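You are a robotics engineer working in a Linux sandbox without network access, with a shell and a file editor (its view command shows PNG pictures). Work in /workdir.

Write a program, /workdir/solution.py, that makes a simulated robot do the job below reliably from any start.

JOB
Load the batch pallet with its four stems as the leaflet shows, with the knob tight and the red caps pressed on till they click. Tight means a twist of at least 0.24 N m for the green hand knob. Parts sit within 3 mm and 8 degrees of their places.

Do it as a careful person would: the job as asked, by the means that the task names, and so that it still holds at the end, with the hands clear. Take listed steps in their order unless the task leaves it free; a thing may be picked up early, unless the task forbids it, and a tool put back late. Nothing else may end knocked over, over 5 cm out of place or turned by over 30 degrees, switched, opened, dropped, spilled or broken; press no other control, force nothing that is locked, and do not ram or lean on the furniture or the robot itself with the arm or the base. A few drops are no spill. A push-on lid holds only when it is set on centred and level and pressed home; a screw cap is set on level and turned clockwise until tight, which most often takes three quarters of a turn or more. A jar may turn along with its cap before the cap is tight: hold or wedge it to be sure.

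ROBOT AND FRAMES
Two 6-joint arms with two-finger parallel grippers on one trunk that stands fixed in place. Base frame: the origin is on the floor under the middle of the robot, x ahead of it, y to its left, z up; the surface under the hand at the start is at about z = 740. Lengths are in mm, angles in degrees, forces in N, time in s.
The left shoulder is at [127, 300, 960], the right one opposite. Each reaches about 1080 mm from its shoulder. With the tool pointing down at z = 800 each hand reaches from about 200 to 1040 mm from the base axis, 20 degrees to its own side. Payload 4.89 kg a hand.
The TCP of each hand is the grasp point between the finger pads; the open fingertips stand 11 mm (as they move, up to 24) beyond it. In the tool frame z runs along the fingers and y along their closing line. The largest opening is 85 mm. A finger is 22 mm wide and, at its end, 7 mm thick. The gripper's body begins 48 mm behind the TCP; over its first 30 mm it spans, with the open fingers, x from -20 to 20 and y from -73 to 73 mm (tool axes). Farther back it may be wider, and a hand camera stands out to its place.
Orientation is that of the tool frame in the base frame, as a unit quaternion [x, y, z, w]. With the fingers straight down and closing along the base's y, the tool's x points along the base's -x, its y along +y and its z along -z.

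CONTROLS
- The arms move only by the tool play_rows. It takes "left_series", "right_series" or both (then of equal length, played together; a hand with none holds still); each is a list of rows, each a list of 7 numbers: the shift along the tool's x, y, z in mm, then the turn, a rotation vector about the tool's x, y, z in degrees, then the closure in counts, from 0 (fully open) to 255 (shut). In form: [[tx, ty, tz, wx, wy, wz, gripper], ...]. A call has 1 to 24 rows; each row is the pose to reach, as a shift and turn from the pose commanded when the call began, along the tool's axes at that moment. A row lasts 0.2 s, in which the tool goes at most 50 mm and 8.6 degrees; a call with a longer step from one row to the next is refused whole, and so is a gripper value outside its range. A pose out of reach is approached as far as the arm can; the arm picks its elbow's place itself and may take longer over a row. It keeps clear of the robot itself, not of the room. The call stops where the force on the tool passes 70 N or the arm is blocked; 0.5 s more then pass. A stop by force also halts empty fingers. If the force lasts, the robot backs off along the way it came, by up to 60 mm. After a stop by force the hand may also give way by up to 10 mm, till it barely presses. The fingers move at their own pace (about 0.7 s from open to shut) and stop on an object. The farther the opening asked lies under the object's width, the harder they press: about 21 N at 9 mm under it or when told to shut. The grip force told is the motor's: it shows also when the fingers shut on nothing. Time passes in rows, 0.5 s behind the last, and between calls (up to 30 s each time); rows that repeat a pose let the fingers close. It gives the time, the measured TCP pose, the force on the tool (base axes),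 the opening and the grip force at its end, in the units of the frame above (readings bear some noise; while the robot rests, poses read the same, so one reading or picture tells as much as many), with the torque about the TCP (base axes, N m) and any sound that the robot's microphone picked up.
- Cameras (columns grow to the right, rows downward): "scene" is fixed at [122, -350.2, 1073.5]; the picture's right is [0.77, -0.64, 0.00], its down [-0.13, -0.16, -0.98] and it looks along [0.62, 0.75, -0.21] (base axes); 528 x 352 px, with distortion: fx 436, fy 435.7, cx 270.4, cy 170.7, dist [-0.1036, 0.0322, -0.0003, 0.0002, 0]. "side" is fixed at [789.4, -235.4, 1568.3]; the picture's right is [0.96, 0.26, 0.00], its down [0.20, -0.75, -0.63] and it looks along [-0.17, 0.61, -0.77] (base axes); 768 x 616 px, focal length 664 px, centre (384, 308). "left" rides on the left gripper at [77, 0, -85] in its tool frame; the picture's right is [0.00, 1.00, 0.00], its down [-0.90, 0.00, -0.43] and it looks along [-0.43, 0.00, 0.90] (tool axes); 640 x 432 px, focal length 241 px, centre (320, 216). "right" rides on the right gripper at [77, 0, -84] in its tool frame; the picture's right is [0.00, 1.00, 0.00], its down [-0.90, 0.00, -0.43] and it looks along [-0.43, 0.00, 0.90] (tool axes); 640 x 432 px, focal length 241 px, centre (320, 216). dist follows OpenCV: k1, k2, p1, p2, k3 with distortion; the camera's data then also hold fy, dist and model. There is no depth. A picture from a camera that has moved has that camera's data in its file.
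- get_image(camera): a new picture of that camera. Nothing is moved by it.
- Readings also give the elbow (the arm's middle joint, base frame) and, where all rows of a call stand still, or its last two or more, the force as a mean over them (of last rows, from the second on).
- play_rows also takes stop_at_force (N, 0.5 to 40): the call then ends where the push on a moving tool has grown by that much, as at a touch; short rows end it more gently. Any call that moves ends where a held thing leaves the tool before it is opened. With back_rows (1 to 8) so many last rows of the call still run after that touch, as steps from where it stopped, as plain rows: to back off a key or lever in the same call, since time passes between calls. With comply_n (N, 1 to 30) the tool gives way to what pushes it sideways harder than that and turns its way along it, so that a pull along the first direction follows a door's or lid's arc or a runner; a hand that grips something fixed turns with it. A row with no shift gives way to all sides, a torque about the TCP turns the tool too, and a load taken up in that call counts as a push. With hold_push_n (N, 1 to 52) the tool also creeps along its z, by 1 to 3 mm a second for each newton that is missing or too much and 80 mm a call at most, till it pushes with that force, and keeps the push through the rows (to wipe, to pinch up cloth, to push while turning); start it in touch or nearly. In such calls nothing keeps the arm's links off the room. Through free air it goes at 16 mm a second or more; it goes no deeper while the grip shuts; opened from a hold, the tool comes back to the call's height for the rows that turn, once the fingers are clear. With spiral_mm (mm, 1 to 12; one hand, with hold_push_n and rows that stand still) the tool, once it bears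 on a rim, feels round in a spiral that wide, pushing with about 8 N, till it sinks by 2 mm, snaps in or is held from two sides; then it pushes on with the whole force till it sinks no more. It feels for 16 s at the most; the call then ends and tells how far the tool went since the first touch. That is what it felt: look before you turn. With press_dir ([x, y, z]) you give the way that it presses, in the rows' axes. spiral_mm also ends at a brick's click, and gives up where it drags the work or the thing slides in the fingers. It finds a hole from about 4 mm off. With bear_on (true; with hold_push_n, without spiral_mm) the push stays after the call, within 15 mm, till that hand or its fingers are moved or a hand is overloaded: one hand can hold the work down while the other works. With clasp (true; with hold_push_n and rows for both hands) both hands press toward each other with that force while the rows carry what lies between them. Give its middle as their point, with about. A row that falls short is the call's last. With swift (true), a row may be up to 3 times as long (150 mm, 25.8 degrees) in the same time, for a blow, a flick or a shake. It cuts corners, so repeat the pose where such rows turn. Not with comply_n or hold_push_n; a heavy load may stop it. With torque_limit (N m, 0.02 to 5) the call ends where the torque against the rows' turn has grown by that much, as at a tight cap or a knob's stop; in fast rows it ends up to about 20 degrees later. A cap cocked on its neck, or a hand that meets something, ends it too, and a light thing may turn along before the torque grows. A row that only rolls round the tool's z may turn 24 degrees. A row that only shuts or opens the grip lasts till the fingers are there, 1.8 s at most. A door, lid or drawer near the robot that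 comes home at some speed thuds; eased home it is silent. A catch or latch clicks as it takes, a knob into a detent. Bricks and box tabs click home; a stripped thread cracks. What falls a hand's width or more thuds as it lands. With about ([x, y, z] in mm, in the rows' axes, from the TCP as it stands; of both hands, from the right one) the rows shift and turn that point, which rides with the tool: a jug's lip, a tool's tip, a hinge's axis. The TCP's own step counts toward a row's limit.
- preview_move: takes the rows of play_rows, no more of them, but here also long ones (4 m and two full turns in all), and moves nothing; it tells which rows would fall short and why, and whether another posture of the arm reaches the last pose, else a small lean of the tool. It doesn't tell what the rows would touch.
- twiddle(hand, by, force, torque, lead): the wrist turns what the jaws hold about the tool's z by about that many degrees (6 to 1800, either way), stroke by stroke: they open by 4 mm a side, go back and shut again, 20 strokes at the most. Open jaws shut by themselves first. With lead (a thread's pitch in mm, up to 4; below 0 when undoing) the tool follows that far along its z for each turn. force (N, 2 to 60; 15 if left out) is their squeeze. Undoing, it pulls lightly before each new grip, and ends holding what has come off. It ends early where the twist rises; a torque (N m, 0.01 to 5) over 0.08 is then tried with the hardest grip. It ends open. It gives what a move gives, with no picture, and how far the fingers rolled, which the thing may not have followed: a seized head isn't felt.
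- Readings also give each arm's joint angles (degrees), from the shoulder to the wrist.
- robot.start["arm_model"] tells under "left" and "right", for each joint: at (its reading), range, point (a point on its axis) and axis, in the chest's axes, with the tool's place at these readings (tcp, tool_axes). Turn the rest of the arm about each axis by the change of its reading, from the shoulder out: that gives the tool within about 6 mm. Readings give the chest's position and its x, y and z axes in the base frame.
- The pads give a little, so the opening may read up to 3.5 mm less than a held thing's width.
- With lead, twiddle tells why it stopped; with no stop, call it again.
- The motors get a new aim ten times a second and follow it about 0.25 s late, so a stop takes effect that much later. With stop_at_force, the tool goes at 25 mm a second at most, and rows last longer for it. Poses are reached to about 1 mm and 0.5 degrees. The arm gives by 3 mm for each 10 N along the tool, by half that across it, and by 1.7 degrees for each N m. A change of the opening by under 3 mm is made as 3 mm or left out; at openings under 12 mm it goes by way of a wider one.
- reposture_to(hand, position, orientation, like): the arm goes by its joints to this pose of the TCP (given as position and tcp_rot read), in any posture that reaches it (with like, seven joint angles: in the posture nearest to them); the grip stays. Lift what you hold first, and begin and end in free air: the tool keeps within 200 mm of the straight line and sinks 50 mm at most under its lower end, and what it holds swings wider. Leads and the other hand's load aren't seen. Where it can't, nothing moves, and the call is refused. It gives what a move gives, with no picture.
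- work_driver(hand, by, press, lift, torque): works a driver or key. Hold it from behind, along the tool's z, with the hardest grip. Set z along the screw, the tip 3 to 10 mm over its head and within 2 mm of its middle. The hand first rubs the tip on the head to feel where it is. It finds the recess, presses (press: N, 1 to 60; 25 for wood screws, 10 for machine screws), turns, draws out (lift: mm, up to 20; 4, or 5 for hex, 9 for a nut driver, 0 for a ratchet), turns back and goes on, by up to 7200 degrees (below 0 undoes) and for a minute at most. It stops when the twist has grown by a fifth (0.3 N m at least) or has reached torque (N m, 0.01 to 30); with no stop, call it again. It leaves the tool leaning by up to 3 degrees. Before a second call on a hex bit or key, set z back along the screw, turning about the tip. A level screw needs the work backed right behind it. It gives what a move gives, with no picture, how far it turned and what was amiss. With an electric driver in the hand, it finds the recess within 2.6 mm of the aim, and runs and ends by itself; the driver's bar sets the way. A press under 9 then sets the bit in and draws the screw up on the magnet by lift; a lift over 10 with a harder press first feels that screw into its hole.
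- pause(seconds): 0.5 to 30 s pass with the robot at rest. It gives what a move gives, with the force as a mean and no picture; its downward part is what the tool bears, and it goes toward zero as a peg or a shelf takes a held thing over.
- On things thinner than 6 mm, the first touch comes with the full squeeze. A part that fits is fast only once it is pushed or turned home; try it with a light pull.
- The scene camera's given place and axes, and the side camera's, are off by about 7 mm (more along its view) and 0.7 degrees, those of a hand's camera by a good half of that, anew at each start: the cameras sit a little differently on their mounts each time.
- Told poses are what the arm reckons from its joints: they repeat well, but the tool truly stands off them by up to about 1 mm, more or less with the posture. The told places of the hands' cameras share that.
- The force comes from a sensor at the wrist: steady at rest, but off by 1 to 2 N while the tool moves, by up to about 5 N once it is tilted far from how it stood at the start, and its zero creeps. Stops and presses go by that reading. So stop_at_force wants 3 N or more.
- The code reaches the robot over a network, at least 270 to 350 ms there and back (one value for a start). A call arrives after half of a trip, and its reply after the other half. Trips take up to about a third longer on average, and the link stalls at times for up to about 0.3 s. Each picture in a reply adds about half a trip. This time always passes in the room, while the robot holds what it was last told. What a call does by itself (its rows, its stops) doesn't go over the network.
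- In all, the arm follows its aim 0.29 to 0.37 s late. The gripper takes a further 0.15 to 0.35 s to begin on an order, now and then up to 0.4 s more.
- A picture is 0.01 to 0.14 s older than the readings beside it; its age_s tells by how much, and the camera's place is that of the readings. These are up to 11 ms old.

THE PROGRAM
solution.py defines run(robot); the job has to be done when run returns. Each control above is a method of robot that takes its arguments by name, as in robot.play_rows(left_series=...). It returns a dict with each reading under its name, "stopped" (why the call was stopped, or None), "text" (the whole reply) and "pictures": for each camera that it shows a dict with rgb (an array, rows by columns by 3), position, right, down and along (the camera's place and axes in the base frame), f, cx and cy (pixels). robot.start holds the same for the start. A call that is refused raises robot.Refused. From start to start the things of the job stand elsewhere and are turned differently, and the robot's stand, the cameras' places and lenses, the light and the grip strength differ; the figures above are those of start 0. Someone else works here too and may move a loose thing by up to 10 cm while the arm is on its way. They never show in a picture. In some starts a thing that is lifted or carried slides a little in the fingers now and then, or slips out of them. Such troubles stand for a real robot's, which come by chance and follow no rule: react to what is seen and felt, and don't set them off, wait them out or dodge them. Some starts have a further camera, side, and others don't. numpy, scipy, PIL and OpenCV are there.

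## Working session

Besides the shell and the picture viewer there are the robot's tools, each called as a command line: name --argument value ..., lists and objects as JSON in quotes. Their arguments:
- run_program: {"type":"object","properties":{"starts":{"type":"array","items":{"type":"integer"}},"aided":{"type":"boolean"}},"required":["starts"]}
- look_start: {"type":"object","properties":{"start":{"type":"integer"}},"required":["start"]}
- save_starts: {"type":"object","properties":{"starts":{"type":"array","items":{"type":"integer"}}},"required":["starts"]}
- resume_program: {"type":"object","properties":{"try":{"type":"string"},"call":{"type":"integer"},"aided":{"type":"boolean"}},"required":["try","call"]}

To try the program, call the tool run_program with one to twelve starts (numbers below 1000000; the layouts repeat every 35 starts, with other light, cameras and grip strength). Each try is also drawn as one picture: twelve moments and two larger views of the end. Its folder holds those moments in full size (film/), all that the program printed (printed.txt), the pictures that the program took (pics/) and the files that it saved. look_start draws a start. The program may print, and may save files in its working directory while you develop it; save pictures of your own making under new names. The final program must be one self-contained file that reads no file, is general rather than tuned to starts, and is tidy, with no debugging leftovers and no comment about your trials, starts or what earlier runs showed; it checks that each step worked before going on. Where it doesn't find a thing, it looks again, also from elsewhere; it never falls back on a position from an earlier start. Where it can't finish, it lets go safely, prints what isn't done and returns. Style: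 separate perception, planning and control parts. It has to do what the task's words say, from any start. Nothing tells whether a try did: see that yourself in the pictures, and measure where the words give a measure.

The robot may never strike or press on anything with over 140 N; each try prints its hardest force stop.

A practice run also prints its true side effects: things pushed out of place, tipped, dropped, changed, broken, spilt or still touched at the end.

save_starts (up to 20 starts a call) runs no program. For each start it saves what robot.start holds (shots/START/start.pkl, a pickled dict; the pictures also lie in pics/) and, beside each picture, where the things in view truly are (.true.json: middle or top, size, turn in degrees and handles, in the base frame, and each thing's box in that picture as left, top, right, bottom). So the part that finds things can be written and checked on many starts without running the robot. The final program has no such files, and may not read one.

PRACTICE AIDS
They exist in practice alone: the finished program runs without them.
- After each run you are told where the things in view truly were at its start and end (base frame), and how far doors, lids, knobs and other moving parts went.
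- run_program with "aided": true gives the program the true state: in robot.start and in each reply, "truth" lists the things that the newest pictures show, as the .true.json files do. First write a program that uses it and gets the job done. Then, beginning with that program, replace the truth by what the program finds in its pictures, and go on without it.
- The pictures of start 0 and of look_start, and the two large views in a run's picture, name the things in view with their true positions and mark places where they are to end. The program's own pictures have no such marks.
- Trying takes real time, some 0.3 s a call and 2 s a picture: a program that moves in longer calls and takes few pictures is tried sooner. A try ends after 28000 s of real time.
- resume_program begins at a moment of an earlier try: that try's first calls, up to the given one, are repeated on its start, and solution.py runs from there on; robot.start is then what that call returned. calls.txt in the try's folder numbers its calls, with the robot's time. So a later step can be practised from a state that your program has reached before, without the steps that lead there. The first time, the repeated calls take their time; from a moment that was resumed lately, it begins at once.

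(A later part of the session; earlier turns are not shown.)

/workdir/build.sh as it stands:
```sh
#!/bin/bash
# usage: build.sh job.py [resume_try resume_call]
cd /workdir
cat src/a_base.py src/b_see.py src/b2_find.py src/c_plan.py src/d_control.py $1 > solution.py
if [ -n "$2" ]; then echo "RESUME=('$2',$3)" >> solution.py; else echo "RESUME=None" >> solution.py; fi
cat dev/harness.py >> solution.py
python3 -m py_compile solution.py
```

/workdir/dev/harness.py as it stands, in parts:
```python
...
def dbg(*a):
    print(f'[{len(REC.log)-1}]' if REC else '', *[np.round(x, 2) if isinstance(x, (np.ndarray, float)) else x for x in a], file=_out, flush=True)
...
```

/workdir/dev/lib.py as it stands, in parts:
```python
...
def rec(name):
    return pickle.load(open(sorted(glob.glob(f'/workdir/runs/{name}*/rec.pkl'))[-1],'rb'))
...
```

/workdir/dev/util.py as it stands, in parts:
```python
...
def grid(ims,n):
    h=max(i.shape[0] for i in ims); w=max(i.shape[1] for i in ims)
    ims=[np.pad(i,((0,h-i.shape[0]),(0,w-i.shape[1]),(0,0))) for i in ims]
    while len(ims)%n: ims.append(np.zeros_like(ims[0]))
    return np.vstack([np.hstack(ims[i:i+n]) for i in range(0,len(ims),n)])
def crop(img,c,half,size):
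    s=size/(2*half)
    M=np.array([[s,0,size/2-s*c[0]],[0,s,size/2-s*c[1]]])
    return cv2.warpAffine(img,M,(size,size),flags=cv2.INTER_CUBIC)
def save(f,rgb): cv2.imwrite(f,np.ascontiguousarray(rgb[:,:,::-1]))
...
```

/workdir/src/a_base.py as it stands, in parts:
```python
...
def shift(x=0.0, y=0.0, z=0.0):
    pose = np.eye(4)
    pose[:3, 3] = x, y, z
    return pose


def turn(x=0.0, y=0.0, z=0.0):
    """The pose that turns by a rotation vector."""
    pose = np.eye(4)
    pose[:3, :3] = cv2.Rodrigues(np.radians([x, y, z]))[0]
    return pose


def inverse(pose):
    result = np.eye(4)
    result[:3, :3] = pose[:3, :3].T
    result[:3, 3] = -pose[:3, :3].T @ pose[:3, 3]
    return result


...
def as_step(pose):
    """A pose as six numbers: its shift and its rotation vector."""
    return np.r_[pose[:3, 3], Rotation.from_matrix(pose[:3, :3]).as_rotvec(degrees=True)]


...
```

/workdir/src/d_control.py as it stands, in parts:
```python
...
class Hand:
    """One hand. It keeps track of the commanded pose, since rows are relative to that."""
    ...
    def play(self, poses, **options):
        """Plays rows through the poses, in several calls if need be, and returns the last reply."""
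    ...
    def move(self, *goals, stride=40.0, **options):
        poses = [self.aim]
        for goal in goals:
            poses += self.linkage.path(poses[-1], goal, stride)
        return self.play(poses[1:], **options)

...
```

View /workdir/runs/009_start24/film.png

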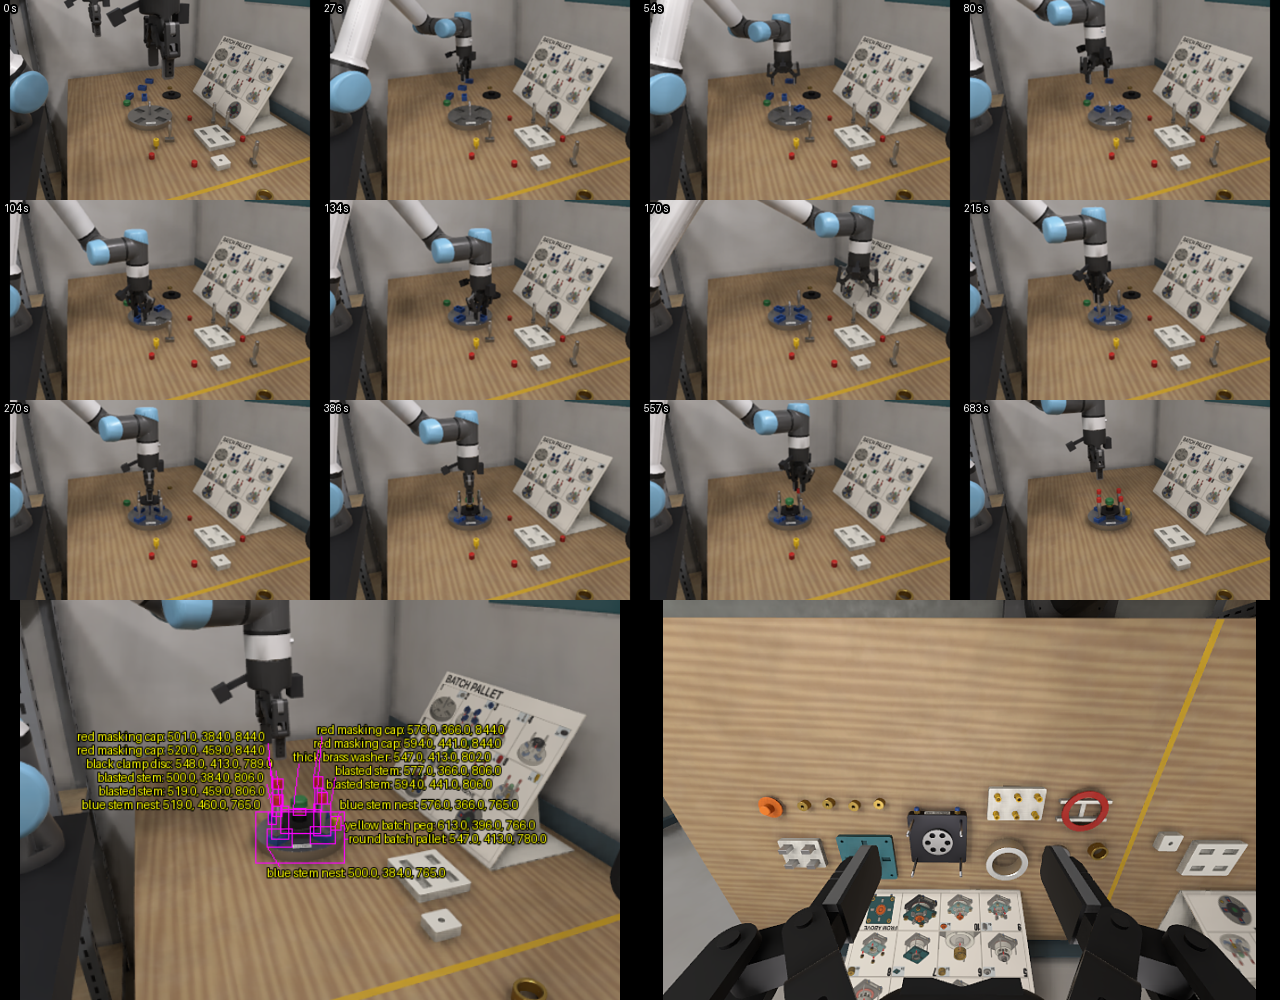

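```bash
cd /workdir && python3 - <<'E'
exec(open('dev/lib.py').read())
for s in (24,20,27):
    log=rec(f'009_start{s}')
    keys=set()
    for i,(n,k,r) in enumerate(log):
        if isinstance(r,tuple): print(i,r); continue
        new=set(r)-keys; keys|=new
        if new and i>0: print(s,i,n,{k:(r[k] if k not in('pictures','truth','text') else '') for k in new})
        if 'sound' in r['text'] or 'click' in r['text'] or 'thud' in r['text'] or 'left the' in r['text']: print(s,i,[l for l in r['text'].split('\n') if not l.startswith(('left_','right_','chest'))])
print(rec('009_start24')[219][2]['text'])
E
for s in 20 27; do echo == $s; grep -v "base \|pallet " runs/009_start$s/log.txt | sed 's/\["row.*//; s/; the commanded pose is now the measured one//; s/stopped in row/row/; s/\[".*force on the tool changed.*/F/' | cut -c1-200 | awk 'NR<=70 || /twiddle/'; done
```

```text
24 1 play_rows {"right joints allow a turn about the tool's z of": [190.0, -150.0]}
24 2 play_rows {"left joints allow a turn about the tool's z of": [80.0, -260.0]}
24 3 get_image {'taken': ''}
24 14 play_rows {'right_mean force': [-0.42, -0.35, -0.15], 'left_mean force': [-0.09, -0.09, 0.55]}
24 23 play_rows {'stopped in row 10 (left hand)': "the force on the tool changed by as much as was asked; the commanded pose now lies on the row's line, as far along as the tool got"}
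24 91 play_rows {'stopped in row 13 (left hand)': "the force on the tool changed by as much as was asked; the commanded pose now lies on the row's line, as far along as the tool got"}
24 159 play_rows {'stopped in row 22 (left hand)': "the force on the tool changed by as much as was asked; the commanded pose now lies on the row's line, as far along as the tool got"}
24 176 play_rows {'stopped in row 21 (left hand)': "the force on the tool changed by as much as was asked; the commanded pose now lies on the row's line, as far along as the tool got"}
24 193 play_rows {'stopped in row 8 (left hand)': "the force on the tool changed by as much as was asked; the commanded pose now lies on the row's line, as far along as the tool got"}
24 195 twiddle {'fingers rolled': 720.0, 'strokes': 6}
24 287 play_rows {'stopped in row 16 (left hand)': "the force on the tool changed by as much as was asked; the commanded pose now lies on the row's line, as far along as the tool got"}
20 1 play_rows {"right joints allow a turn about the tool's z of": [190.0, -150.0]}
20 2 play_rows {"left joints allow a turn about the tool's z of": [80.0, -260.0]}
20 3 get_image {'taken': ''}
20 14 play_rows {'right_mean force': [-0.25, 0.15, 0.02], 'left_mean force': [-0.19, -0.16, 0.09]}
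20 23 play_rows {'stopped in row 4 (left hand)': "the force on the tool changed by as much as was asked; the commanded pose now lies on the row's line, as far along as the tool got"}
20 29 play_rows {'stopped in row 3 (left hand)': "the force on the tool changed by as much as was asked; the commanded pose now lies on the row's line, as far along as the tool got"}
20 32 play_rows {'stopped in row 5 (left hand)': "the force on the tool changed by as much as was asked; the commanded pose now lies on the row's line, as far along as the tool got"}
20 41 play_rows {'stopped in row 10 (left hand)': "the force on the tool changed by as much as was asked; the commanded pose now lies on the row's line, as far along as the tool got"}
20 112 play_rows {'stopped in row 13 (left hand)': "the force on the tool changed by as much as was asked; the commanded pose now lies on the row's line, as far along as the tool got"}
20 180 play_rows {'stopped in row 18 (left hand)': "the force on the tool changed by as much as was asked; the commanded pose now lies on the row's line, as far along as the tool got"}
20 197 play_rows {'stopped in row 2 (left hand)': "the force on the tool changed by as much as was asked; the commanded pose now lies on the row's line, as far along as the tool got"}
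20 252 twiddle {'fingers rolled': 370.0, 'strokes': 3}
20 338 play_rows {'stopped in row 15 (left hand)': "the force on the tool changed by as much as was asked; the commanded pose now lies on the row's line, as far along as the tool got"}
27 1 play_rows {"right joints allow a turn about the tool's z of": [190.0, -150.0]}
27 2 play_rows {"left joints allow a turn about the tool's z of": [80.0, -260.0]}
27 3 get_image {'taken': ''}
27 14 play_rows {'right_mean force': [0.02, -0.26, -0.11], 'left_mean force': [0.41, -0.08, 0.03]}
27 23 play_rows {'stopped in row 10 (left hand)': "the force on the tool changed by as much as was asked; the commanded pose now lies on the row's line, as far along as the tool got"}
27 91 play_rows {'stopped in row 13 (left hand)': "the force on the tool changed by as much as was asked; the commanded pose now lies on the row's line, as far along as the tool got"}
27 108 play_rows {'stopped in row 4 (left hand)': "the force on the tool changed by as much as was asked; the commanded pose now lies on the row's line, as far along as the tool got"}
27 111 play_rows {'stopped in row 12 (left hand)': "the force on the tool changed by as much as was asked; the commanded pose now lies on the row's line, as far along as the tool got"}
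27 140 play_rows {'stopped in row 2 (left hand)': 'the held thing left the tool; the commanded pose is now the measured one'}
27 140 ['clock: 234.9', "left joints allow a turn about the tool's z of: [300.0, -50.0]", 'stopped in row 2 (left hand): the held thing left the tool; the commanded pose is now the measured one']
27 163 play_rows {'stopped in row 14 (left hand)': "the force on the tool changed by as much as was asked; the commanded pose now lies on the row's line, as far along as the tool got"}
27 180 play_rows {'stopped in row 21 (left hand)': "the force on the tool changed by as much as was asked; the commanded pose now lies on the row's line, as far along as the tool got"}
27 197 play_rows {'stopped in row 8 (left hand)': "the force on the tool changed by as much as was asked; the commanded pose now lies on the row's line, as far along as the tool got"}
27 199 twiddle {'fingers rolled': 720.0, 'strokes': 6}
27 291 play_rows {'stopped in row 16 (left hand)': "the force on the tool changed by as much as was asked; the commanded pose now lies on the row's line, as far along as the tool got"}
clock: 555.2
left_position: [594.6, 441.4, 863.8]
left_tcp_rot: [-0.272, 0.962, -0.001, -0.005]
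left_ft_force: [-0.9, 0.0, 5.0]
left_ft_torque: [-0.01, -0.05, 0.03]
left_finger_gap: 16.7
left_gripper_force: 41.9
left_joint angles: [-16.9, 17.3, 0.0, 114.1, 130.7, 89.8, 14.8]
left_elbow: [182.9, 450.0, 1366.1]
right_position: [429.2, -399.8, 1100.0]
right_tcp_rot: [-0.002, 1.0, 0.0, 0.001]
right_ft_force: [-0.5, -0.5, -0.2]
right_ft_torque: [0.08, -0.05, -0.02]
right_finger_gap: 85.1
right_gripper_force: 0.1
right_joint angles: [-18.1, -20.3, 0.0, 112.7, 92.5, 90.0, -18.3]
right_elbow: [-78.0, -368.0, 1359.1]
left joints allow a turn about the tool's z of: [190.0, -160.0]
chest position: [-0.0, -0.1, 960.0]
chest axes: [[1.0, 0.0, 0.0001], [0.0, 1.0, 0.0001], [-0.0001, -0.0001, 1.0]]
== 20
[9] calib 0.93 [-1.98  0.18 -5.16  0.35  0.09 -0.38] [643.56 410.77 740.16] -87.42
[9] green [442.57 576.83 755.  ] 0.3235427
[11] green [446.42 563.97 755.  ] 0.34543902
[13] see nest 1.0 [690.48 768.86 740.16] 90.92
[16] grip 23.9 44.0 [-0.1 -0.1  0.5] []
[21] inhand 0.96 [ 0.29  0.16  0.03 -0.01 -0.37  0.57]
[23] peck 1.7 off [-0.04 -0.12  7.8 ] [0.  0.2 0.8] [0.04, -0.03, 0.02] 23.9 F
[23] retry 0.8 0
[26] peck 1.7 off [0.03 0.08 8.1 ] [-0.1  0.2  0.9] [0.0, -0.05, 0.01] 23.9 F
[26] retry -0.8 0
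[29] peck 1.6 off [0.69 0.18 8.51] [-0.3 -0.2  0.4] [0.04, 0.0, 0.01] 23.9 F
[29] retry 0 0.8
[32] peck 1.9 off [0.26 0.21 7.6 ] [0.4 0.5 0.1] [0.07, -0.04, -0.01] 23.9 F
[32] retry 0 -0.8
[35] peck 1.8 off [-0.64 -0.55  8.3 ] [ 0.  -0.1  0.8] [-0.01, 0.0, 0.0] 23.9 F
[35] retry 0.8 0.8
[38] peck 1.9 off [0.43 0.61 7.6 ] [0.4 0.  1.1] [0.04, 0.0, 0.01] 23.9 F
[38] retry -0.8 0.8
[41] peck 3.0 off [ 0.19 -0.59  0.51] [1.  0.1 0.9] [0.06, -0.02, 0.03] 23.9 F
[45] after nest 1.0 [ 55.19   0.32  14.12  -0.24  -0.31 179.82]
[48] see nest 1.0 [519.95 603.37 740.16] 11.26
[51] grip 23.9 43.8 [-0.2  0.1  0.2] []
[56] inhand 0.95 [ 0.11 -0.15 -0.    0.08 -0.25 -0.13]
[58] peck 2.9 off [-0.18 -0.22 -0.27] [-0.1  0.   0.9] [0.0, -0.04, 0.02] 23.9 F
[62] after nest 1.0 [-0.39 54.81 14.35  0.18 -0.13 90.12]
[65] see nest 1.0 [409.08 371.49 740.16] 176.96
[68] grip 23.9 44.1 [-0.1  0.3  0.4] []
[73] inhand 0.96 [-0.14 -0.03 -0.19  0.03  0.34  0.71]
[75] peck 3.1 off [ 0.08  0.06 -0.31] [0.3 0.4 1. ] [-0.03, 0.0, 0.01] 23.9 F
[79] after nest 1.0 [-5.496e+01  3.000e-02  1.443e+01  1.100e-01  7.000e-02  1.200e-01]
[82] see nest 1.0 [550.94 731.95 740.16] 77.68
[85] grip 23.9 44.2 [-0.2  0.2  0.6] []
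[90] inhand 0.89 [ 0.11 -0.17  0.08 -0.01  0.4   0.19]
[92] peck 1.9 off [-0.37  0.22  7.16] [ 1.  -0.9 -0.9] [0.01, 0.02, 0.02] 23.9 F
[92] retry 0.8 0
[95] peck 3.2 off [0.43 0.26 0.47] [ 0.7 -0.5  1.1] [-0.03, 0.0, 0.01] 23.9 F
[99] after nest 1.0 [ 3.700e-01 -5.544e+01  1.409e+01 -8.000e-02 -2.600e-01  9.018e+01]
[102] see stem 0.68 [786.49  90.13 740.16] -119.83
[105] grip 12.0 43.7 [0.  0.2 0.6] []
[110] inhand 0.79 [ 0.63 -0.31  0.04 -0.28 -0.68 -0.09]
[112] peck 3.6 off [0.02 0.04 1.07] [-0.5  0.3  1.2] [-0.07, -0.04, 0.02] 12.0 F
[116] after stem 0.79 [55.2  -0.3  27.62 -0.07 -0.14 -0.24]
[119] see stem 0.95 [513.6  251.45 740.16] 100.79
[122] grip 12.0 43.9 [-0.4  0.2  0.1] []
[127] inhand 0.88 [ 0.43 -0.3   0.06 -0.14 -0.43 -0.27]
[129] peck 3.6 off [0.45 0.18 1.17] [0.  0.1 1.4] [-0.05, 0.01, 0.02] 12.0 F
[133] after stem 0.85 [-6.100e-01  5.476e+01  2.700e+01 -3.800e-01 -6.000e-02 -8.935e+01]
[136] see stem 0.92 [535.37 128.02 740.16] 143.08
[139] grip 12.0 43.2 [0.3 0.3 0.2] []
[144] inhand 0.87 [ 0.58 -0.37  0.05 -0.06 -0.53  0.55]
[146] peck 3.3 off [0.7  0.46 0.98] [ 0.2 -0.2  1.4] [-0.03, 0.08, 0.01] 12.0 F
[150] after stem 0.89 [-54.43   0.07  26.28  -0.13  -0.79   0.08]
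[153] see stem 0.69 [727.18 106.48 740.16] -149.76
[156] grip 12.0 43.9 [0.2 0.3 0.4] []
[161] inhand 0.95 [ 0.06 -0.02  0.06 -0.19 -0.29  0.13]
[163] peck 3.6 off [-0.14  0.36  0.86] [ 0.5 -0.4  1. ] [-0.02, 0.1, 0.01] 12.0 F
[167] after stem 0.92 [ 3.000e-02 -5.610e+01  2.610e+01 -5.700e-01 -2.100e-01 -8.983e+01]
[170] see disc 0.91 [636.12 614.45 740.16] 144.0
[173] grip 29.3 43.6 [0.4 0.5 0.4] []
[178] inhand 0.81 [-0.21 -0.05 -0.11 -0.18  0.17 -0.  ]
[180] peck 4.5 off [-0.15  0.74 25.83] [0.1 0.1 1.3] [-0.09, 0.1, 0.01] 29.3 F
[184] after disc 0.9 [ -0.14   0.36  63.17   3.12   0.37 -91.46]
[187] see washer 0.97 [736.01 650.9  740.16] 107.0
[190] grip 23.6 43.5 [0.2 0.2 0.3] []
[195] inhand 0.92 [-0.11 -0.19  0.12 -2.09  0.24  0.01]
[197] peck 1.3 off [1.000e-02 8.000e-02 2.445e+01] [-0.2 -0.7 -2.3] [-0.06, 0.07, 0.01] 23.6 F
[197] retry 0.8 0
[200] peck 1.6 off [ 0.35  0.17 23.62] [-0.5 -1.3 -1.9] [-0.03, 0.04, 0.02] 23.6 F
[200] retry -0.8 0
[203] peck 1.5 off [-0.33 -0.71 23.48] [ 0.   0.9 -2.3] [-0.05, 0.02, 0.02] 23.6 F
[252] twiddle 429.6 [-0.81  0.18 12.28] (np.float64(36.471382923238586), array([-0.07044016,  0.57990006])) 0.0 [0.1 0.2 0.5] [-0.03, 0.02, 0.01] the grip shut on nothing ['fingers rolled: 370.0', 'st
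== 27
[9] calib 0.9 [ 0.63 -1.73 -4.72  0.06 -0.11  0.27] [617.27 410.33 739.98] -65.6
[9] green [433.36 756.62 755.  ] 0.32599154
[11] green [448.19 689.02 755.  ] 0.35999298
[13] see nest 1.0 [591.44 567.54 739.98] 65.29
[16] grip 23.9 35.8 [0.3 0.1 0.2] []
[21] inhand 0.92 [ 0.16 -0.18 -0.07  0.06 -0.03 -1.34]
[23] peck 3.2 off [-0.12 -0.32 -0.37] [0.1 0.7 0.8] [0.01, 0.03, 0.01] 23.9 F
[27] after nest 1.0 [ 5.498e+01 -1.100e-01  1.376e+01  2.400e-01 -1.000e-02  2.700e-01]
[30] see nest 0.99 [688.86 574.74 739.98] 19.18
[33] grip 23.9 36.1 [ 0.4 -0.1  0. ] []
[38] inhand 0.91 [ 0.09 -0.01 -0.16  0.08 -0.13  0.16]
[40] peck 3.2 off [ 0.45 -0.09 -0.04] [-0.1 -0.3  1.1] [0.03, 0.0, 0.01] 23.9 F
[44] after nest 1.0 [ 0.19 55.11 14.3   0.3   0.28 89.74]
[47] see nest 1.0 [638.16 718.08 739.98] 138.78
[50] grip 23.9 36.0 [ 0.5 -0.1 -0.2] []
[55] inhand 0.97 [-0.31  0.24 -0.12 -0.03  0.28 -0.6 ]
[57] peck 3.0 off [ 0.32 -0.48 -0.32] [0.  0.4 0.4] [-0.07, 0.04, 0.01] 23.9 F
[61] after nest 1.0 [-5.4730e+01 -3.7000e-01  1.3150e+01 -4.5000e-01 -8.0000e-02 -1.7988e+02]
[64] see nest 1.0 [422.07 393.7  739.98] 80.97
[67] grip 23.9 35.8 [ 0.8 -0.6 -0.3] []
[72] inhand 0.95 [ 0.43 -0.11  0.16  0.07 -0.69  0.08]
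[74] peck 3.2 off [ 0.48 -0.21 -0.  ] [0.7 0.  0.9] [0.06, 0.06, 0.01] 23.9 F
[78] after nest 1.0 [ 4.000e-01 -5.477e+01  1.401e+01  3.500e-01  3.000e-02  9.007e+01]
[81] see stem 0.9 [407.35 314.09 739.98] 152.44
[84] grip 12.2 35.3 [ 0.7 -0.6  0.3] []
[89] inhand 0.97 [-0.17  0.04  0.    0.21 -0.1  -1.08]
[91] peck 3.6 off [0.08 0.24 0.8 ] [-0.7 -0.2  1.7] [0.08, 0.05, 0.0] 12.2 F
[95] after stem 0.92 [ 5.483e+01  5.000e-02  2.558e+01 -6.000e-02 -2.700e-01 -1.796e+02]
[98] see stem 0.92 [417.19  49.96 739.98] 138.08
[101] grip 12.2 35.3 [ 0.6 -0.2  0. ] []
[106] inhand 0.76 [ 1.1   0.06 -0.03  0.02 -0.15 -1.21]
[108] peck 1.8 off [-1.13  0.7  12.32] [ 0.1 -0.2  0.4] [0.12, 0.08, 0.01] 11.8 F
[108] retry 0.8 0
[111] peck 3.2 off [-0.1  -0.16  2.12] [0.3 0.1 1.4] [0.03, 0.06, 0.01] 11.8 F
[115] after stem 0.8 [  0.56  53.61  26.57  -0.25  -0.64 -92.04]
[118] see stem 0.78 [381.37 226.97 739.98] 85.24
[121] grip 12.2 35.8 [ 0.2 -1.  -0.1] []
[126] inhand 0.98 [0.05 0.37 0.11 0.24 0.24 0.33]
[128] peck 3.5 off [-0.42 -0.02  0.69] [-0.5 -0.1  1.5] [0.07, 0.03, 0.0] 12.2 F
[132] after stem 0.96 [-54.79   0.71  25.64  -0.13   0.1    0.19]
[135] see stem 0.79 [528.53 -34.88 739.98] -89.4
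[138] grip 11.8 35.7 [ 0.4 -0.8  0. ] []
[143] inhand 0.39 [ 1.42  0.46 -0.02  0.31 -0.85  0.92]
[145] peck 3.6 off [ 0.34 -0.45 -2.09] [ 0.5 -0.6 -0.2] [0.07, 0.08, 0.01] 0.0 []
[149] after stem 0.28 [ -0.21 -55.04  21.83  -0.76   0.73 -90.86]
[152] see disc 0.92 [332.12 529.19 739.98] -169.0
[155] grip 30.0 36.1 [-0.1 -0.4  0.1] []
[160] inhand 0.84 [ 0.38  0.15  0.17  0.01  0.11 -0.  ]
[163] peck 9.7 off [0.4  0.01 0.48] [ 0.2 -0.3  1.8] [0.17, -0.02, 0.02] 30.0 F
[167] after disc 0.81 [ 2.1000e-01  3.9000e-01  3.8770e+01 -6.0000e-02  1.2000e-01 -1.3391e+02]
[170] see washer 0.97 [676.42 655.58 739.98] -70.0
[173] grip 23.6 35.5 [0.4 0.  0.4] []
[178] inhand 0.87 [ 0.18  0.24 -0.05  0.71 -0.05  0.  ]
[180] peck 5.3 off [0.4  0.78 0.7 ] [0.2 0.4 0.6] [0.11, 0.11, 0.01] 23.6 F
[184] after washer 0.81 [ -0.48   0.12  60.13   0.72  -0.35 -34.98]
[187] see knob 0.84 [446.54 688.85 739.98] 0.0
[190] grip 31.2 35.7 [ 0.9 -0.9 -0.3] []
[195] inhand 0.91 [ 0.53 -0.04 -0.01 -0.04 -0.12 -0.  ]
[197] knob down [-0.04  0.62 -5.28] [ 0.2 -0.7 -0.5] F
[199] twiddle 389.7 [ 0.11  0.41 -7.09] (np.float64(-21.091468726152584), array([-0.15461808, -0.20436178])) 47.1 [ 0.7 -0.5  0.1] [0.07, 0.1, 0.0] None ['fingers rolled: 720.0', 'strokes: 6']
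[201] twiddle 446.1 [ 0.01  0.19 -8.43] (np.float64(-21.091468726152588), array([-0.26728614, -0.18338672])) 47.1 [-0.2 -0.3  0.3] [0.03, -0.03, -0.01] None ['fingers rolled: 720.0', 'strokes: 6']
[203] twiddle 502.6 [  1.14  -0.13 -10.74] (np.float64(-20.732645206900983), array([-0.5125713 , -0.25559856])) 47.1 [ 0.5 -0.6  0.4] [0.08, 0.08, -0.01] None ['fingers rolled: 720.0', 'strokes: 6']
[205] twiddle 529.3 [  0.29   0.44 -10.98] (np.float64(36.61613630387497), array([-0.65379884, -0.57856782])) 47.1 [ 0.6 -0.7  0.3] [0.11, 0.08, 0.0] the twist at the wrist rose to the torque asked fo
[210] after knob 0.85 [ 0.54 -1.06 68.41 -0.52 -0.41 92.  ]
[213] see cap 0.95 [456.75 328.92 739.98] -32.0
[216] grip 16.7 36.0 [ 0.7 -0.4  0.1] []
[221] inhand 0.89 [ 0.25  0.18 -0.08  0.49 -0.61 -0.  ]
[223] peck 3.8 off [0.54 0.08 0.75] [-1.7 -0.2  7. ] [0.12, 0.08, 0.0] 16.7 []
[227] after cap 0.94 [ 54.62  -0.12  94.41   0.32  -0.28 -42.08]
[230] see cap 0.86 [515.76 600.38 739.98] -112.0
```

```bash
cd /workdir && python3 - <<'E'
exec(open('dev/lib.py').read())
ims=[]
for s,calls in ((24,(157,163,174)),(20,(178,184,195))):
    log=rec(f'009_start{s}')
    for c in calls:
        im=log[c][2]['pictures']['left']['rgb']
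        ims.append(crop(im,(320,215),130,500))
save('dev/a.png',grid(ims,3))
E
sed -n '70,130p' runs/009_start20/log.txt | grep -v "base \|pallet " | sed 's/\[".*force on the tool changed.*/F/' | cut -c1-140 | head -40
```

```text
[170] see disc 0.91 [636.12 614.45 740.16] 144.0
[173] grip 29.3 43.6 [0.4 0.5 0.4] []
[178] inhand 0.81 [-0.21 -0.05 -0.11 -0.18  0.17 -0.  ]
[180] peck 4.5 off [-0.15  0.74 25.83] [0.1 0.1 1.3] [-0.09, 0.1, 0.01] 29.3 F
[184] after disc 0.9 [ -0.14   0.36  63.17   3.12   0.37 -91.46]
[187] see washer 0.97 [736.01 650.9  740.16] 107.0
[190] grip 23.6 43.5 [0.2 0.2 0.3] []
[195] inhand 0.92 [-0.11 -0.19  0.12 -2.09  0.24  0.01]
[197] peck 1.3 off [1.000e-02 8.000e-02 2.445e+01] [-0.2 -0.7 -2.3] [-0.06, 0.07, 0.01] 23.6 F
[197] retry 0.8 0
[200] peck 1.6 off [ 0.35  0.17 23.62] [-0.5 -1.3 -1.9] [-0.03, 0.04, 0.02] 23.6 F
[200] retry -0.8 0
[203] peck 1.5 off [-0.33 -0.71 23.48] [ 0.   0.9 -2.3] [-0.05, 0.02, 0.02] 23.6 F
[203] retry 0 0.8
[206] peck 1.6 off [-0.4  -0.45 23.65] [-1.2  0.2 -1.4] [-0.07, 0.04, 0.02] 23.6 F
[206] retry 0 -0.8
[209] peck 1.7 off [-0.18  0.52 23.65] [ 0.8 -0.6 -2.2] [-0.05, 0.01, 0.0] 23.6 F
[209] retry 0.8 0.8
[212] peck 1.5 off [-0.16 -0.27 23.13] [-0.8  0.7 -2.3] [-0.06, 0.05, 0.01] 23.6 F
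[212] retry -0.8 0.8
[215] peck 1.4 off [ 0.16 -0.54 23.38] [0.1 0.  0.4] [-0.06, 0.02, 0.02] 23.6 F
[215] retry -0.8 -0.8
[218] peck 1.4 off [ 0.08  0.13 23.48] [ 0.4 -0.4  0.3] [-0.04, 0.05, 0.01] 23.6 F
[218] retry 0.8 -0.8
[221] peck 1.7 off [ 0.06  0.81 22.92] [-0.9 -0.5 -1.7] [-0.07, 0.01, 0.01] 23.6 F
[221] retry 1.6 0
[224] peck 1.4 off [-0.61 -0.94 22.8 ] [-0.2  0.1  1.4] [-0.06, 0.07, 0.0] 23.6 F
[224] retry -1.6 0
[227] peck 1.5 off [-0.07  0.6  22.41] [-0.1 -0.2  0.8] [-0.04, 0.06, 0.0] 23.6 F
[227] retry 0 1.6
[230] peck 1.6 off [ 1.09  0.11 22.46] [-0.1 -0.1  0.9] [-0.04, 0.05, 0.01] 23.6 F
[230] retry 0 -1.6
[233] peck 1.7 off [-1.07  0.16 22.85] [-0.2 -0.3 -0.3] [-0.06, 0.04, 0.01] 23.6 F
[237] after washer 0.98 [ 1.3200e+00 -6.0000e-02  8.1400e+01 -1.5000e-01 -1.7000e-01 -1.2809e+02]
[240] see knob 0.87 [445.75 562.34 740.16] 0.0
[243] grip 31.9 43.7 [-0.1  0.   0.7] []
[248] inhand 0.96 [-0.59 -0.27  0.2  -0.12  0.48  0.  ]
[250] knob down [0.07 0.16 8.96] [ 0.7 -0.4  1.7] F
[252] twiddle 429.6 [-0.81  0.18 12.28] (np.float64(36.471382923238586), array([-0.07044016,  0.57990006])) 0.0 [0.1 0.2 0.5] [-0.03, 0.02, 
[257] after knob 0.23 [ -0.12  -0.52  91.48  -0.79   0.63 113.66]
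```

View /workdir/dev/a.png

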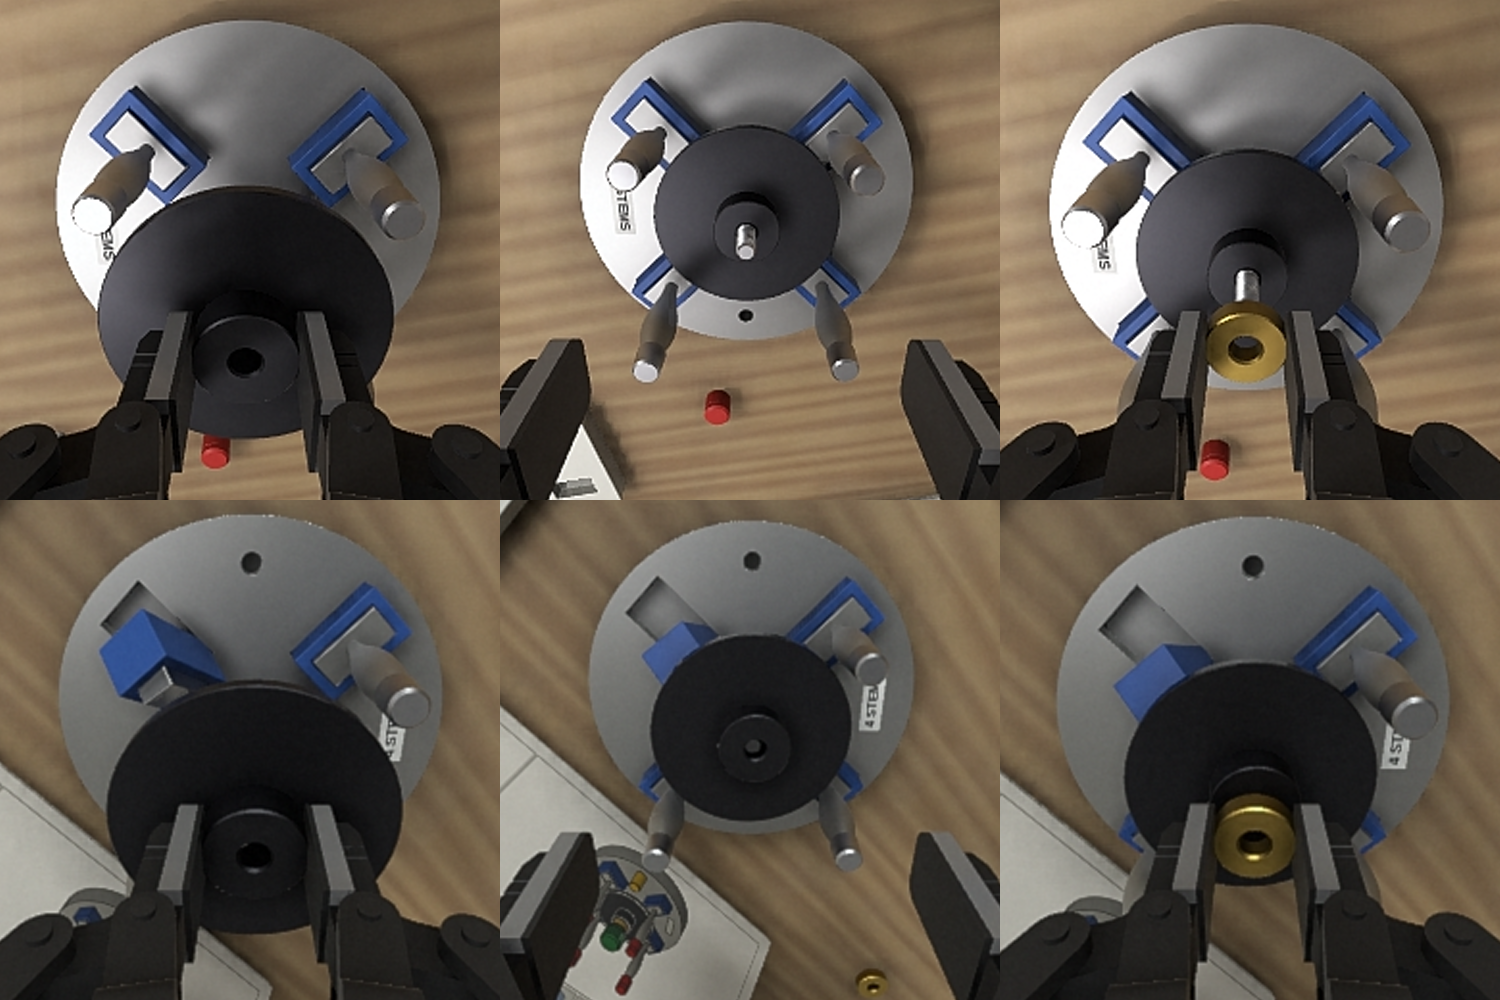

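```bash
cd /workdir && cat > solution.py <<'E'
import numpy as np
def show(tag,r):
    print(tag,r['clock'],r['left_position'],r['left_ft_force'],r['left_finger_gap'],[l for l in r['text'].split('\n') if not l.startswith(('left_','right_','chest','clock','left joints allow','stops so'))])
def run(robot):
    show('start',robot.start)
    for f in (10,14,18,22,26,30,36):
        show(f,robot.play_rows(left_series=[[0,0,0,0,0,0,255]]*8,hold_push_n=f))
    show('open',robot.play_rows(left_series=[[0,0,0,0,0,0,170]]))
    robot.get_image(camera='left')
    show('up',robot.play_rows(left_series=[[0,0,-30,0,0,0,170]]))
    robot.get_image(camera='left')
E
```

```text
(no output)
```

resume_program --try "009_start24" --call 219 --aided true

```text
start 24: the program ran to its end; ended at 579 s after 11 calls; force stops 0; side effects: none; picture: runs/010_start24/film.png
truly, at the start (base frame, mm): round batch pallet middle [547.0, 413.0, 780.0], turned 31.0 degrees; blue stem nest middle [599.0, 721.0, 751.0], turned 142.0 degrees; blasted stem middle [779.0, 242.0, 780.0], turned 126.0 degrees; blue stem nest middle [578.0, 604.0, 751.0], turned 75.0 degrees; blasted stem middle [767.0, 314.0, 780.0], turned -126.0 degrees; blue stem nest middle [660.0, 803.0, 751.0], turned -37.0 degrees; blasted stem middle [566.0, 250.0, 780.0], turned 164.0 degrees; blue stem nest middle [518.0, 640.0, 751.0], turned 54.0 degrees; blasted stem middle [751.0, 52.0, 780.0], turned 72.0 degrees; black clamp disc middle [710.0, 603.0, 750.0], turned -77.0 degrees; thick brass washer middle [734.0, 691.0, 744.0], turned -160.0 degrees; yellow batch peg middle [512.0, 224.0, 758.0], turned 93.0 degrees; red masking cap middle [690.0, 359.0, 748.0], turned -152.0 degrees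; red masking cap middle [484.0, 183.0, 748.0], turned -58.0 degrees; red masking cap middle [795.0, 167.0, 748.0], turned 94.0 degrees; red masking cap middle [588.0, 108.0, 748.0], turned 95.0 degrees
truly, at the end (base frame, mm): round batch pallet middle [547.0, 413.0, 780.0], turned 31.0 degrees; blue stem nest middle [595.0, 442.0, 765.0], turned -149.0 degrees; blasted stem middle [595.0, 441.0, 806.0], turned -149.0 degrees; blue stem nest middle [519.0, 460.0, 765.0], turned -59.0 degrees; blasted stem middle [520.0, 459.0, 806.0], turned 121.0 degrees; blue stem nest middle [500.0, 384.0, 765.0], turned 31.0 degrees; blasted stem middle [500.0, 384.0, 806.0], turned -149.0 degrees; blue stem nest middle [576.0, 366.0, 765.0], turned -59.0 degrees; blasted stem middle [576.0, 366.0, 806.0], turned -59.0 degrees; black clamp disc middle [548.0, 413.0, 788.0], turned -99.0 degrees; thick brass washer middle [547.0, 413.0, 802.0], turned 176.0 degrees; yellow batch peg middle [512.0, 224.0, 758.0], turned 93.0 degrees; red masking cap middle [595.0, 441.0, 842.0], turned -132.0 degrees; red masking cap middle [484.0, 183.0, 748.0], turned -58.0 degrees; red masking cap middle [795.0, 167.0, 748.0], turned 94.0 degrees; red masking cap middle [588.0, 108.0, 748.0], turned 95.0 degrees
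start 555.2 [594.7, 441.3, 863.6] [-0.9, 0.0, 5.0] 16.7 []
10 557.8 [595.2, 441.4, 863.5] [-1.2, 0.1, 9.9] 16.7 []
14 560.4 [595.0, 441.6, 863.4] [0.0, -0.7, 14.6] 16.7 []
18 563.0 [594.9, 441.4, 862.8] [-2.9, -0.1, 17.6] 16.7 ['heard: snap']
22 565.7 [594.9, 441.6, 862.8] [-1.5, -0.9, 21.9] 16.7 []
26 568.4 [595.0, 441.6, 862.7] [-2.3, -0.6, 24.4] 16.7 []
30 571.0 [595.1, 441.5, 862.7] [-3.5, -1.5, 31.7] 16.7 []
36 573.6 [595.3, 441.7, 859.7] [-3.5, 0.5, 33.6] 16.7 []
open 576.0 [595.0, 441.7, 859.8] [0.1, 0.7, 0.4] 28.9 []
up 577.8 [594.9, 441.8, 875.6] [-0.2, 0.3, -0.2] 28.9 []
```

```bash
cd /workdir && cat > solution.py <<'E'
import numpy as np
def show(tag,r):
    q=r['left_tcp_rot']
    print(tag,r['clock'],r['left_position'],round(np.degrees(2*np.arctan2(-q[0],q[1])),1),r['left_ft_force'],r['left_ft_torque'],r['left_finger_gap'],[l[:70] for l in r['text'].split('\n') if not l.startswith(('left_','right_','chest','clock','left joints allow','stops so'))],[t['yaw'] for t in r.get('truth',[]) if 'pallet' in t['name']])
def run(robot):
    show('start',robot.start)
    show('shut',robot.play_rows(left_series=[[0,0,0,0,0,0,255]]))
    for k in range(12):
        show(k,robot.play_rows(left_series=[[0,0,0,0,0,a,255] for a in (1,2,3,3,3)]))
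    show('open',robot.play_rows(left_series=[[0,0,0,0,0,0,110]]))
    show('im',robot.play_rows(left_series=[[0,0,-30,0,0,0,110]]))
E
```

```text
(no output)
```

resume_program --try "009_start24" --call 201

```text
start 24: the program ran to its end; ended at 557 s after 15 calls; force stops 0; side effects: none; picture: runs/011_start24/film.png
truly, at the start (base frame, mm): round batch pallet middle [547.0, 413.0, 780.0], turned 31.0 degrees; blue stem nest middle [599.0, 721.0, 751.0], turned 142.0 degrees; blasted stem middle [779.0, 242.0, 780.0], turned 126.0 degrees; blue stem nest middle [578.0, 604.0, 751.0], turned 75.0 degrees; blasted stem middle [767.0, 314.0, 780.0], turned -126.0 degrees; blue stem nest middle [660.0, 803.0, 751.0], turned -37.0 degrees; blasted stem middle [566.0, 250.0, 780.0], turned 164.0 degrees; blue stem nest middle [518.0, 640.0, 751.0], turned 54.0 degrees; blasted stem middle [751.0, 52.0, 780.0], turned 72.0 degrees; black clamp disc middle [710.0, 603.0, 750.0], turned -77.0 degrees; thick brass washer middle [734.0, 691.0, 744.0], turned -160.0 degrees; yellow batch peg middle [512.0, 224.0, 758.0], turned 93.0 degrees; red masking cap middle [690.0, 359.0, 748.0], turned -152.0 degrees; red masking cap middle [484.0, 183.0, 748.0], turned -58.0 degrees; red masking cap middle [795.0, 167.0, 748.0], turned 94.0 degrees; red masking cap middle [588.0, 108.0, 748.0], turned 95.0 degrees
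truly, at the end (base frame, mm): round batch pallet middle [547.0, 413.0, 780.0], turned 31.0 degrees; blue stem nest middle [595.0, 441.0, 765.0], turned -149.0 degrees; blasted stem middle [595.0, 441.0, 806.0], turned -148.0 degrees; blue stem nest middle [519.0, 460.0, 765.0], turned -59.0 degrees; blasted stem middle [520.0, 459.0, 806.0], turned 122.0 degrees; blue stem nest middle [500.0, 384.0, 765.0], turned 31.0 degrees; blasted stem middle [500.0, 385.0, 806.0], turned -148.0 degrees; blue stem nest middle [576.0, 365.0, 765.0], turned -59.0 degrees; blasted stem middle [576.0, 365.0, 806.0], turned -58.0 degrees; black clamp disc middle [548.0, 413.0, 788.0], turned -102.0 degrees; thick brass washer middle [547.0, 413.0, 802.0], turned 165.0 degrees; yellow batch peg middle [512.0, 224.0, 758.0], turned 93.0 degrees; red masking cap middle [690.0, 359.0, 748.0], turned -152.0 degrees; red masking cap middle [484.0, 183.0, 748.0], turned -58.0 degrees; red masking cap middle [795.0, 167.0, 748.0], turned 94.0 degrees; red masking cap middle [588.0, 108.0, 748.0], turned 95.0 degrees
start 527.6 [547.6, 413.4, 839.7] 47.2 [0.0, 0.2, 0.2] [-0.02, 0.0, 0.01] 47.1 ['fingers rolled: 121.0', 'strokes: 4', 'stopped: the twist at the wrist rose to the torque asked for'] []
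shut 530.0 [547.7, 413.4, 839.8] 47.0 [0.1, 0.4, 0.4] [-0.02, 0.04, 0.01] 31.2 [] []
0 532.0 [547.8, 413.4, 839.8] 44.3 [0.4, 0.0, 0.3] [0.04, 0.17, 0.28] 30.8 [] []
1 534.0 [547.8, 413.5, 839.8] 41.5 [0.9, -0.2, 0.4] [0.06, 0.2, 0.27] 30.8 [] []
2 536.0 [547.8, 413.5, 839.8] 38.6 [0.1, 0.4, 0.3] [-0.07, 0.09, 0.35] 30.8 [] []
3 538.0 [547.9, 413.5, 839.8] 35.3 [-0.1, 0.4, 0.9] [-0.01, 0.05, 0.33] 31.2 [] []
4 540.0 [547.8, 413.4, 839.7] 32.5 [1.1, -0.7, 0.3] [0.13, 0.17, 0.32] 31.2 [] []
5 542.0 [547.9, 413.4, 839.7] 29.5 [0.2, -0.3, 0.5] [-0.09, 0.03, 0.41] 31.2 [] []
6 544.0 [547.9, 413.3, 839.7] 26.7 [0.3, -0.5, 0.1] [-0.01, 0.02, 0.44] 31.2 [] []
7 546.0 [547.9, 413.3, 839.7] 23.7 [0.6, -0.1, 0.2] [0.05, 0.19, 0.4] 31.2 [] []
8 548.0 [547.9, 413.3, 839.7] 20.7 [1.0, -1.0, -0.1] [-0.14, 0.04, 0.4] 31.2 [] []
9 550.0 [547.8, 413.3, 839.7] 17.8 [1.2, -1.2, 0.2] [0.07, 0.07, 0.42] 31.2 [] []
10 551.9 [547.9, 413.2, 839.6] 14.9 [0.1, -0.1, 0.7] [-0.33, 0.07, 0.51] 31.2 [] []
11 554.0 [548.0, 413.3, 839.6] 11.7 [1.4, -1.3, 0.1] [0.51, 0.08, 0.37] 31.2 [] []
open 555.6 [547.9, 413.3, 839.6] 11.1 [-0.3, 0.4, 0.4] [-0.05, -0.05, 0.01] 47.9 [] []
im 556.8 [547.1, 414.9, 869.8] 11.1 [0.1, 0.8, -0.4] [-0.12, 0.01, 0.02] 47.9 [] []
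```

```bash
cd /workdir && cat > dev/j_exp.py <<'E'

import pickle
def extra(r):
    return [l[:95] for l in r['text'].split('\n') if not l.startswith(('left_','right_','chest','clock','left joints allow','stops so'))]
def hand(robot,name):
    s=robot.start; robot.start={**pickle.load(open(f'/workdir/runs/{name}/rec.pkl','rb'))[0][2],**s}
    L=Hand(robot,'left'); L.closure=255; return L
def run(robot):
    L=hand(robot,'009_start24'); h=L.aim.copy()
    for dx,dy,a in [(1.2,0,0),(0,-1.2,0),(-1,1,1),(0,0,2),(1.5,1.5,-1.5),(-2,0,0)]:
        L.move(h@shift(dx,dy)@turn(z=a)); t0=L.reply['clock']
        r=L.play([L.aim]*3,hold_push_n=8,spiral_mm=3)
        dbg(dx,dy,a,r['clock']-t0,as_step(inverse(h)@L.pose),L.force,extra(r))
        L.move(shift(z=h[2,3]-L.aim[2,3])@L.aim)
    for k in range(2):
      for d in (-1.5,-1,-.5,0,.5,1,1.5):
        g=h@shift(d*(k==0),d*(k==1)); L.move(g); p=as_step(inverse(h)@L.pose)[:2]
        L.play([shift(z=-z)@g for z in (1,2,3,4,5,6,7)],stop_at_force=3.5); dbg('peck',k,d,p,as_step(inverse(h)@L.pose)[:3])
        L.move(shift(z=h[2,3]-L.aim[2,3])@L.aim)
E
./build.sh dev/j_exp.py
```

```text
(no output)
```

resume_program --try "009_start24" --call 22

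```text
start 24: the program ran to its end; ended at 153 s after 60 calls; force stops 0; side effects: bp nest0 is still touched; picture: runs/012_start24/film.png
truly, at the start (base frame, mm): round batch pallet middle [547.0, 413.0, 780.0], turned 31.0 degrees; blue stem nest middle [599.0, 721.0, 751.0], turned 142.0 degrees; blasted stem middle [779.0, 242.0, 780.0], turned 126.0 degrees; blue stem nest middle [578.0, 604.0, 751.0], turned 75.0 degrees; blasted stem middle [767.0, 314.0, 780.0], turned -126.0 degrees; blue stem nest middle [660.0, 803.0, 751.0], turned -37.0 degrees; blasted stem middle [566.0, 250.0, 780.0], turned 164.0 degrees; blue stem nest middle [518.0, 640.0, 751.0], turned 54.0 degrees; blasted stem middle [751.0, 52.0, 780.0], turned 72.0 degrees; black clamp disc middle [710.0, 603.0, 750.0], turned -77.0 degrees; thick brass washer middle [734.0, 691.0, 744.0], turned -160.0 degrees; yellow batch peg middle [512.0, 224.0, 758.0], turned 93.0 degrees; red masking cap middle [690.0, 359.0, 748.0], turned -152.0 degrees; red masking cap middle [484.0, 183.0, 748.0], turned -58.0 degrees; red masking cap middle [795.0, 167.0, 748.0], turned 94.0 degrees; red masking cap middle [588.0, 108.0, 748.0], turned 95.0 degrees
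truly, at the end (base frame, mm): round batch pallet middle [547.0, 413.0, 780.0], turned 31.0 degrees; blue stem nest middle [593.0, 442.0, 775.0], turned -149.0 degrees; blasted stem middle [779.0, 242.0, 780.0], turned 126.0 degrees; blue stem nest middle [578.0, 604.0, 751.0], turned 75.0 degrees; blasted stem middle [767.0, 314.0, 780.0], turned -126.0 degrees; blue stem nest middle [660.0, 803.0, 751.0], turned -37.0 degrees; blasted stem middle [566.0, 250.0, 780.0], turned 164.0 degrees; blue stem nest middle [518.0, 640.0, 751.0], turned 54.0 degrees; blasted stem middle [751.0, 52.0, 780.0], turned 72.0 degrees; black clamp disc middle [710.0, 603.0, 750.0], turned -77.0 degrees; thick brass washer middle [734.0, 691.0, 744.0], turned -160.0 degrees; yellow batch peg middle [512.0, 224.0, 758.0], turned 93.0 degrees; red masking cap middle [690.0, 359.0, 748.0], turned -152.0 degrees; red masking cap middle [484.0, 183.0, 748.0], turned -58.0 degrees; red masking cap middle [795.0, 167.0, 748.0], turned 94.0 degrees; red masking cap middle [588.0, 108.0, 748.0], turned 95.0 degrees
```

resume_program --try "009_start24" --call 90

```text
start 24: the program ran to its end; ended at 336 s after 60 calls; force stops 0; side effects: bp stem0 is still touched; picture: runs/013_start24/film.png
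truly, at the start (base frame, mm): round batch pallet middle [547.0, 413.0, 780.0], turned 31.0 degrees; blue stem nest middle [599.0, 721.0, 751.0], turned 142.0 degrees; blasted stem middle [779.0, 242.0, 780.0], turned 126.0 degrees; blue stem nest middle [578.0, 604.0, 751.0], turned 75.0 degrees; blasted stem middle [767.0, 314.0, 780.0], turned -126.0 degrees; blue stem nest middle [660.0, 803.0, 751.0], turned -37.0 degrees; blasted stem middle [566.0, 250.0, 780.0], turned 164.0 degrees; blue stem nest middle [518.0, 640.0, 751.0], turned 54.0 degrees; blasted stem middle [751.0, 52.0, 780.0], turned 72.0 degrees; black clamp disc middle [710.0, 603.0, 750.0], turned -77.0 degrees; thick brass washer middle [734.0, 691.0, 744.0], turned -160.0 degrees; yellow batch peg middle [512.0, 224.0, 758.0], turned 93.0 degrees; red masking cap middle [690.0, 359.0, 748.0], turned -152.0 degrees; red masking cap middle [484.0, 183.0, 748.0], turned -58.0 degrees; red masking cap middle [795.0, 167.0, 748.0], turned 94.0 degrees; red masking cap middle [588.0, 108.0, 748.0], turned 95.0 degrees
truly, at the end (base frame, mm): round batch pallet middle [547.0, 413.0, 780.0], turned 31.0 degrees; blue stem nest middle [594.0, 441.0, 765.0], turned -149.0 degrees; blasted stem middle [593.0, 443.0, 825.0], turned -135.0 degrees; blue stem nest middle [519.0, 460.0, 765.0], turned -58.0 degrees; blasted stem middle [767.0, 314.0, 780.0], turned -126.0 degrees; blue stem nest middle [500.0, 384.0, 765.0], turned 31.0 degrees; blasted stem middle [566.0, 250.0, 780.0], turned 164.0 degrees; blue stem nest middle [576.0, 366.0, 765.0], turned -59.0 degrees; blasted stem middle [751.0, 52.0, 780.0], turned 72.0 degrees; black clamp disc middle [710.0, 603.0, 750.0], turned -77.0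 degrees; thick brass washer middle [734.0, 691.0, 744.0], turned -160.0 degrees; yellow batch peg middle [512.0, 224.0, 758.0], turned 93.0 degrees; red masking cap middle [690.0, 359.0, 748.0], turned -152.0 degrees; red masking cap middle [484.0, 183.0, 748.0], turned -58.0 degrees; red masking cap middle [795.0, 167.0, 748.0], turned 94.0 degrees; red masking cap middle [588.0, 108.0, 748.0], turned 95.0 degrees
```

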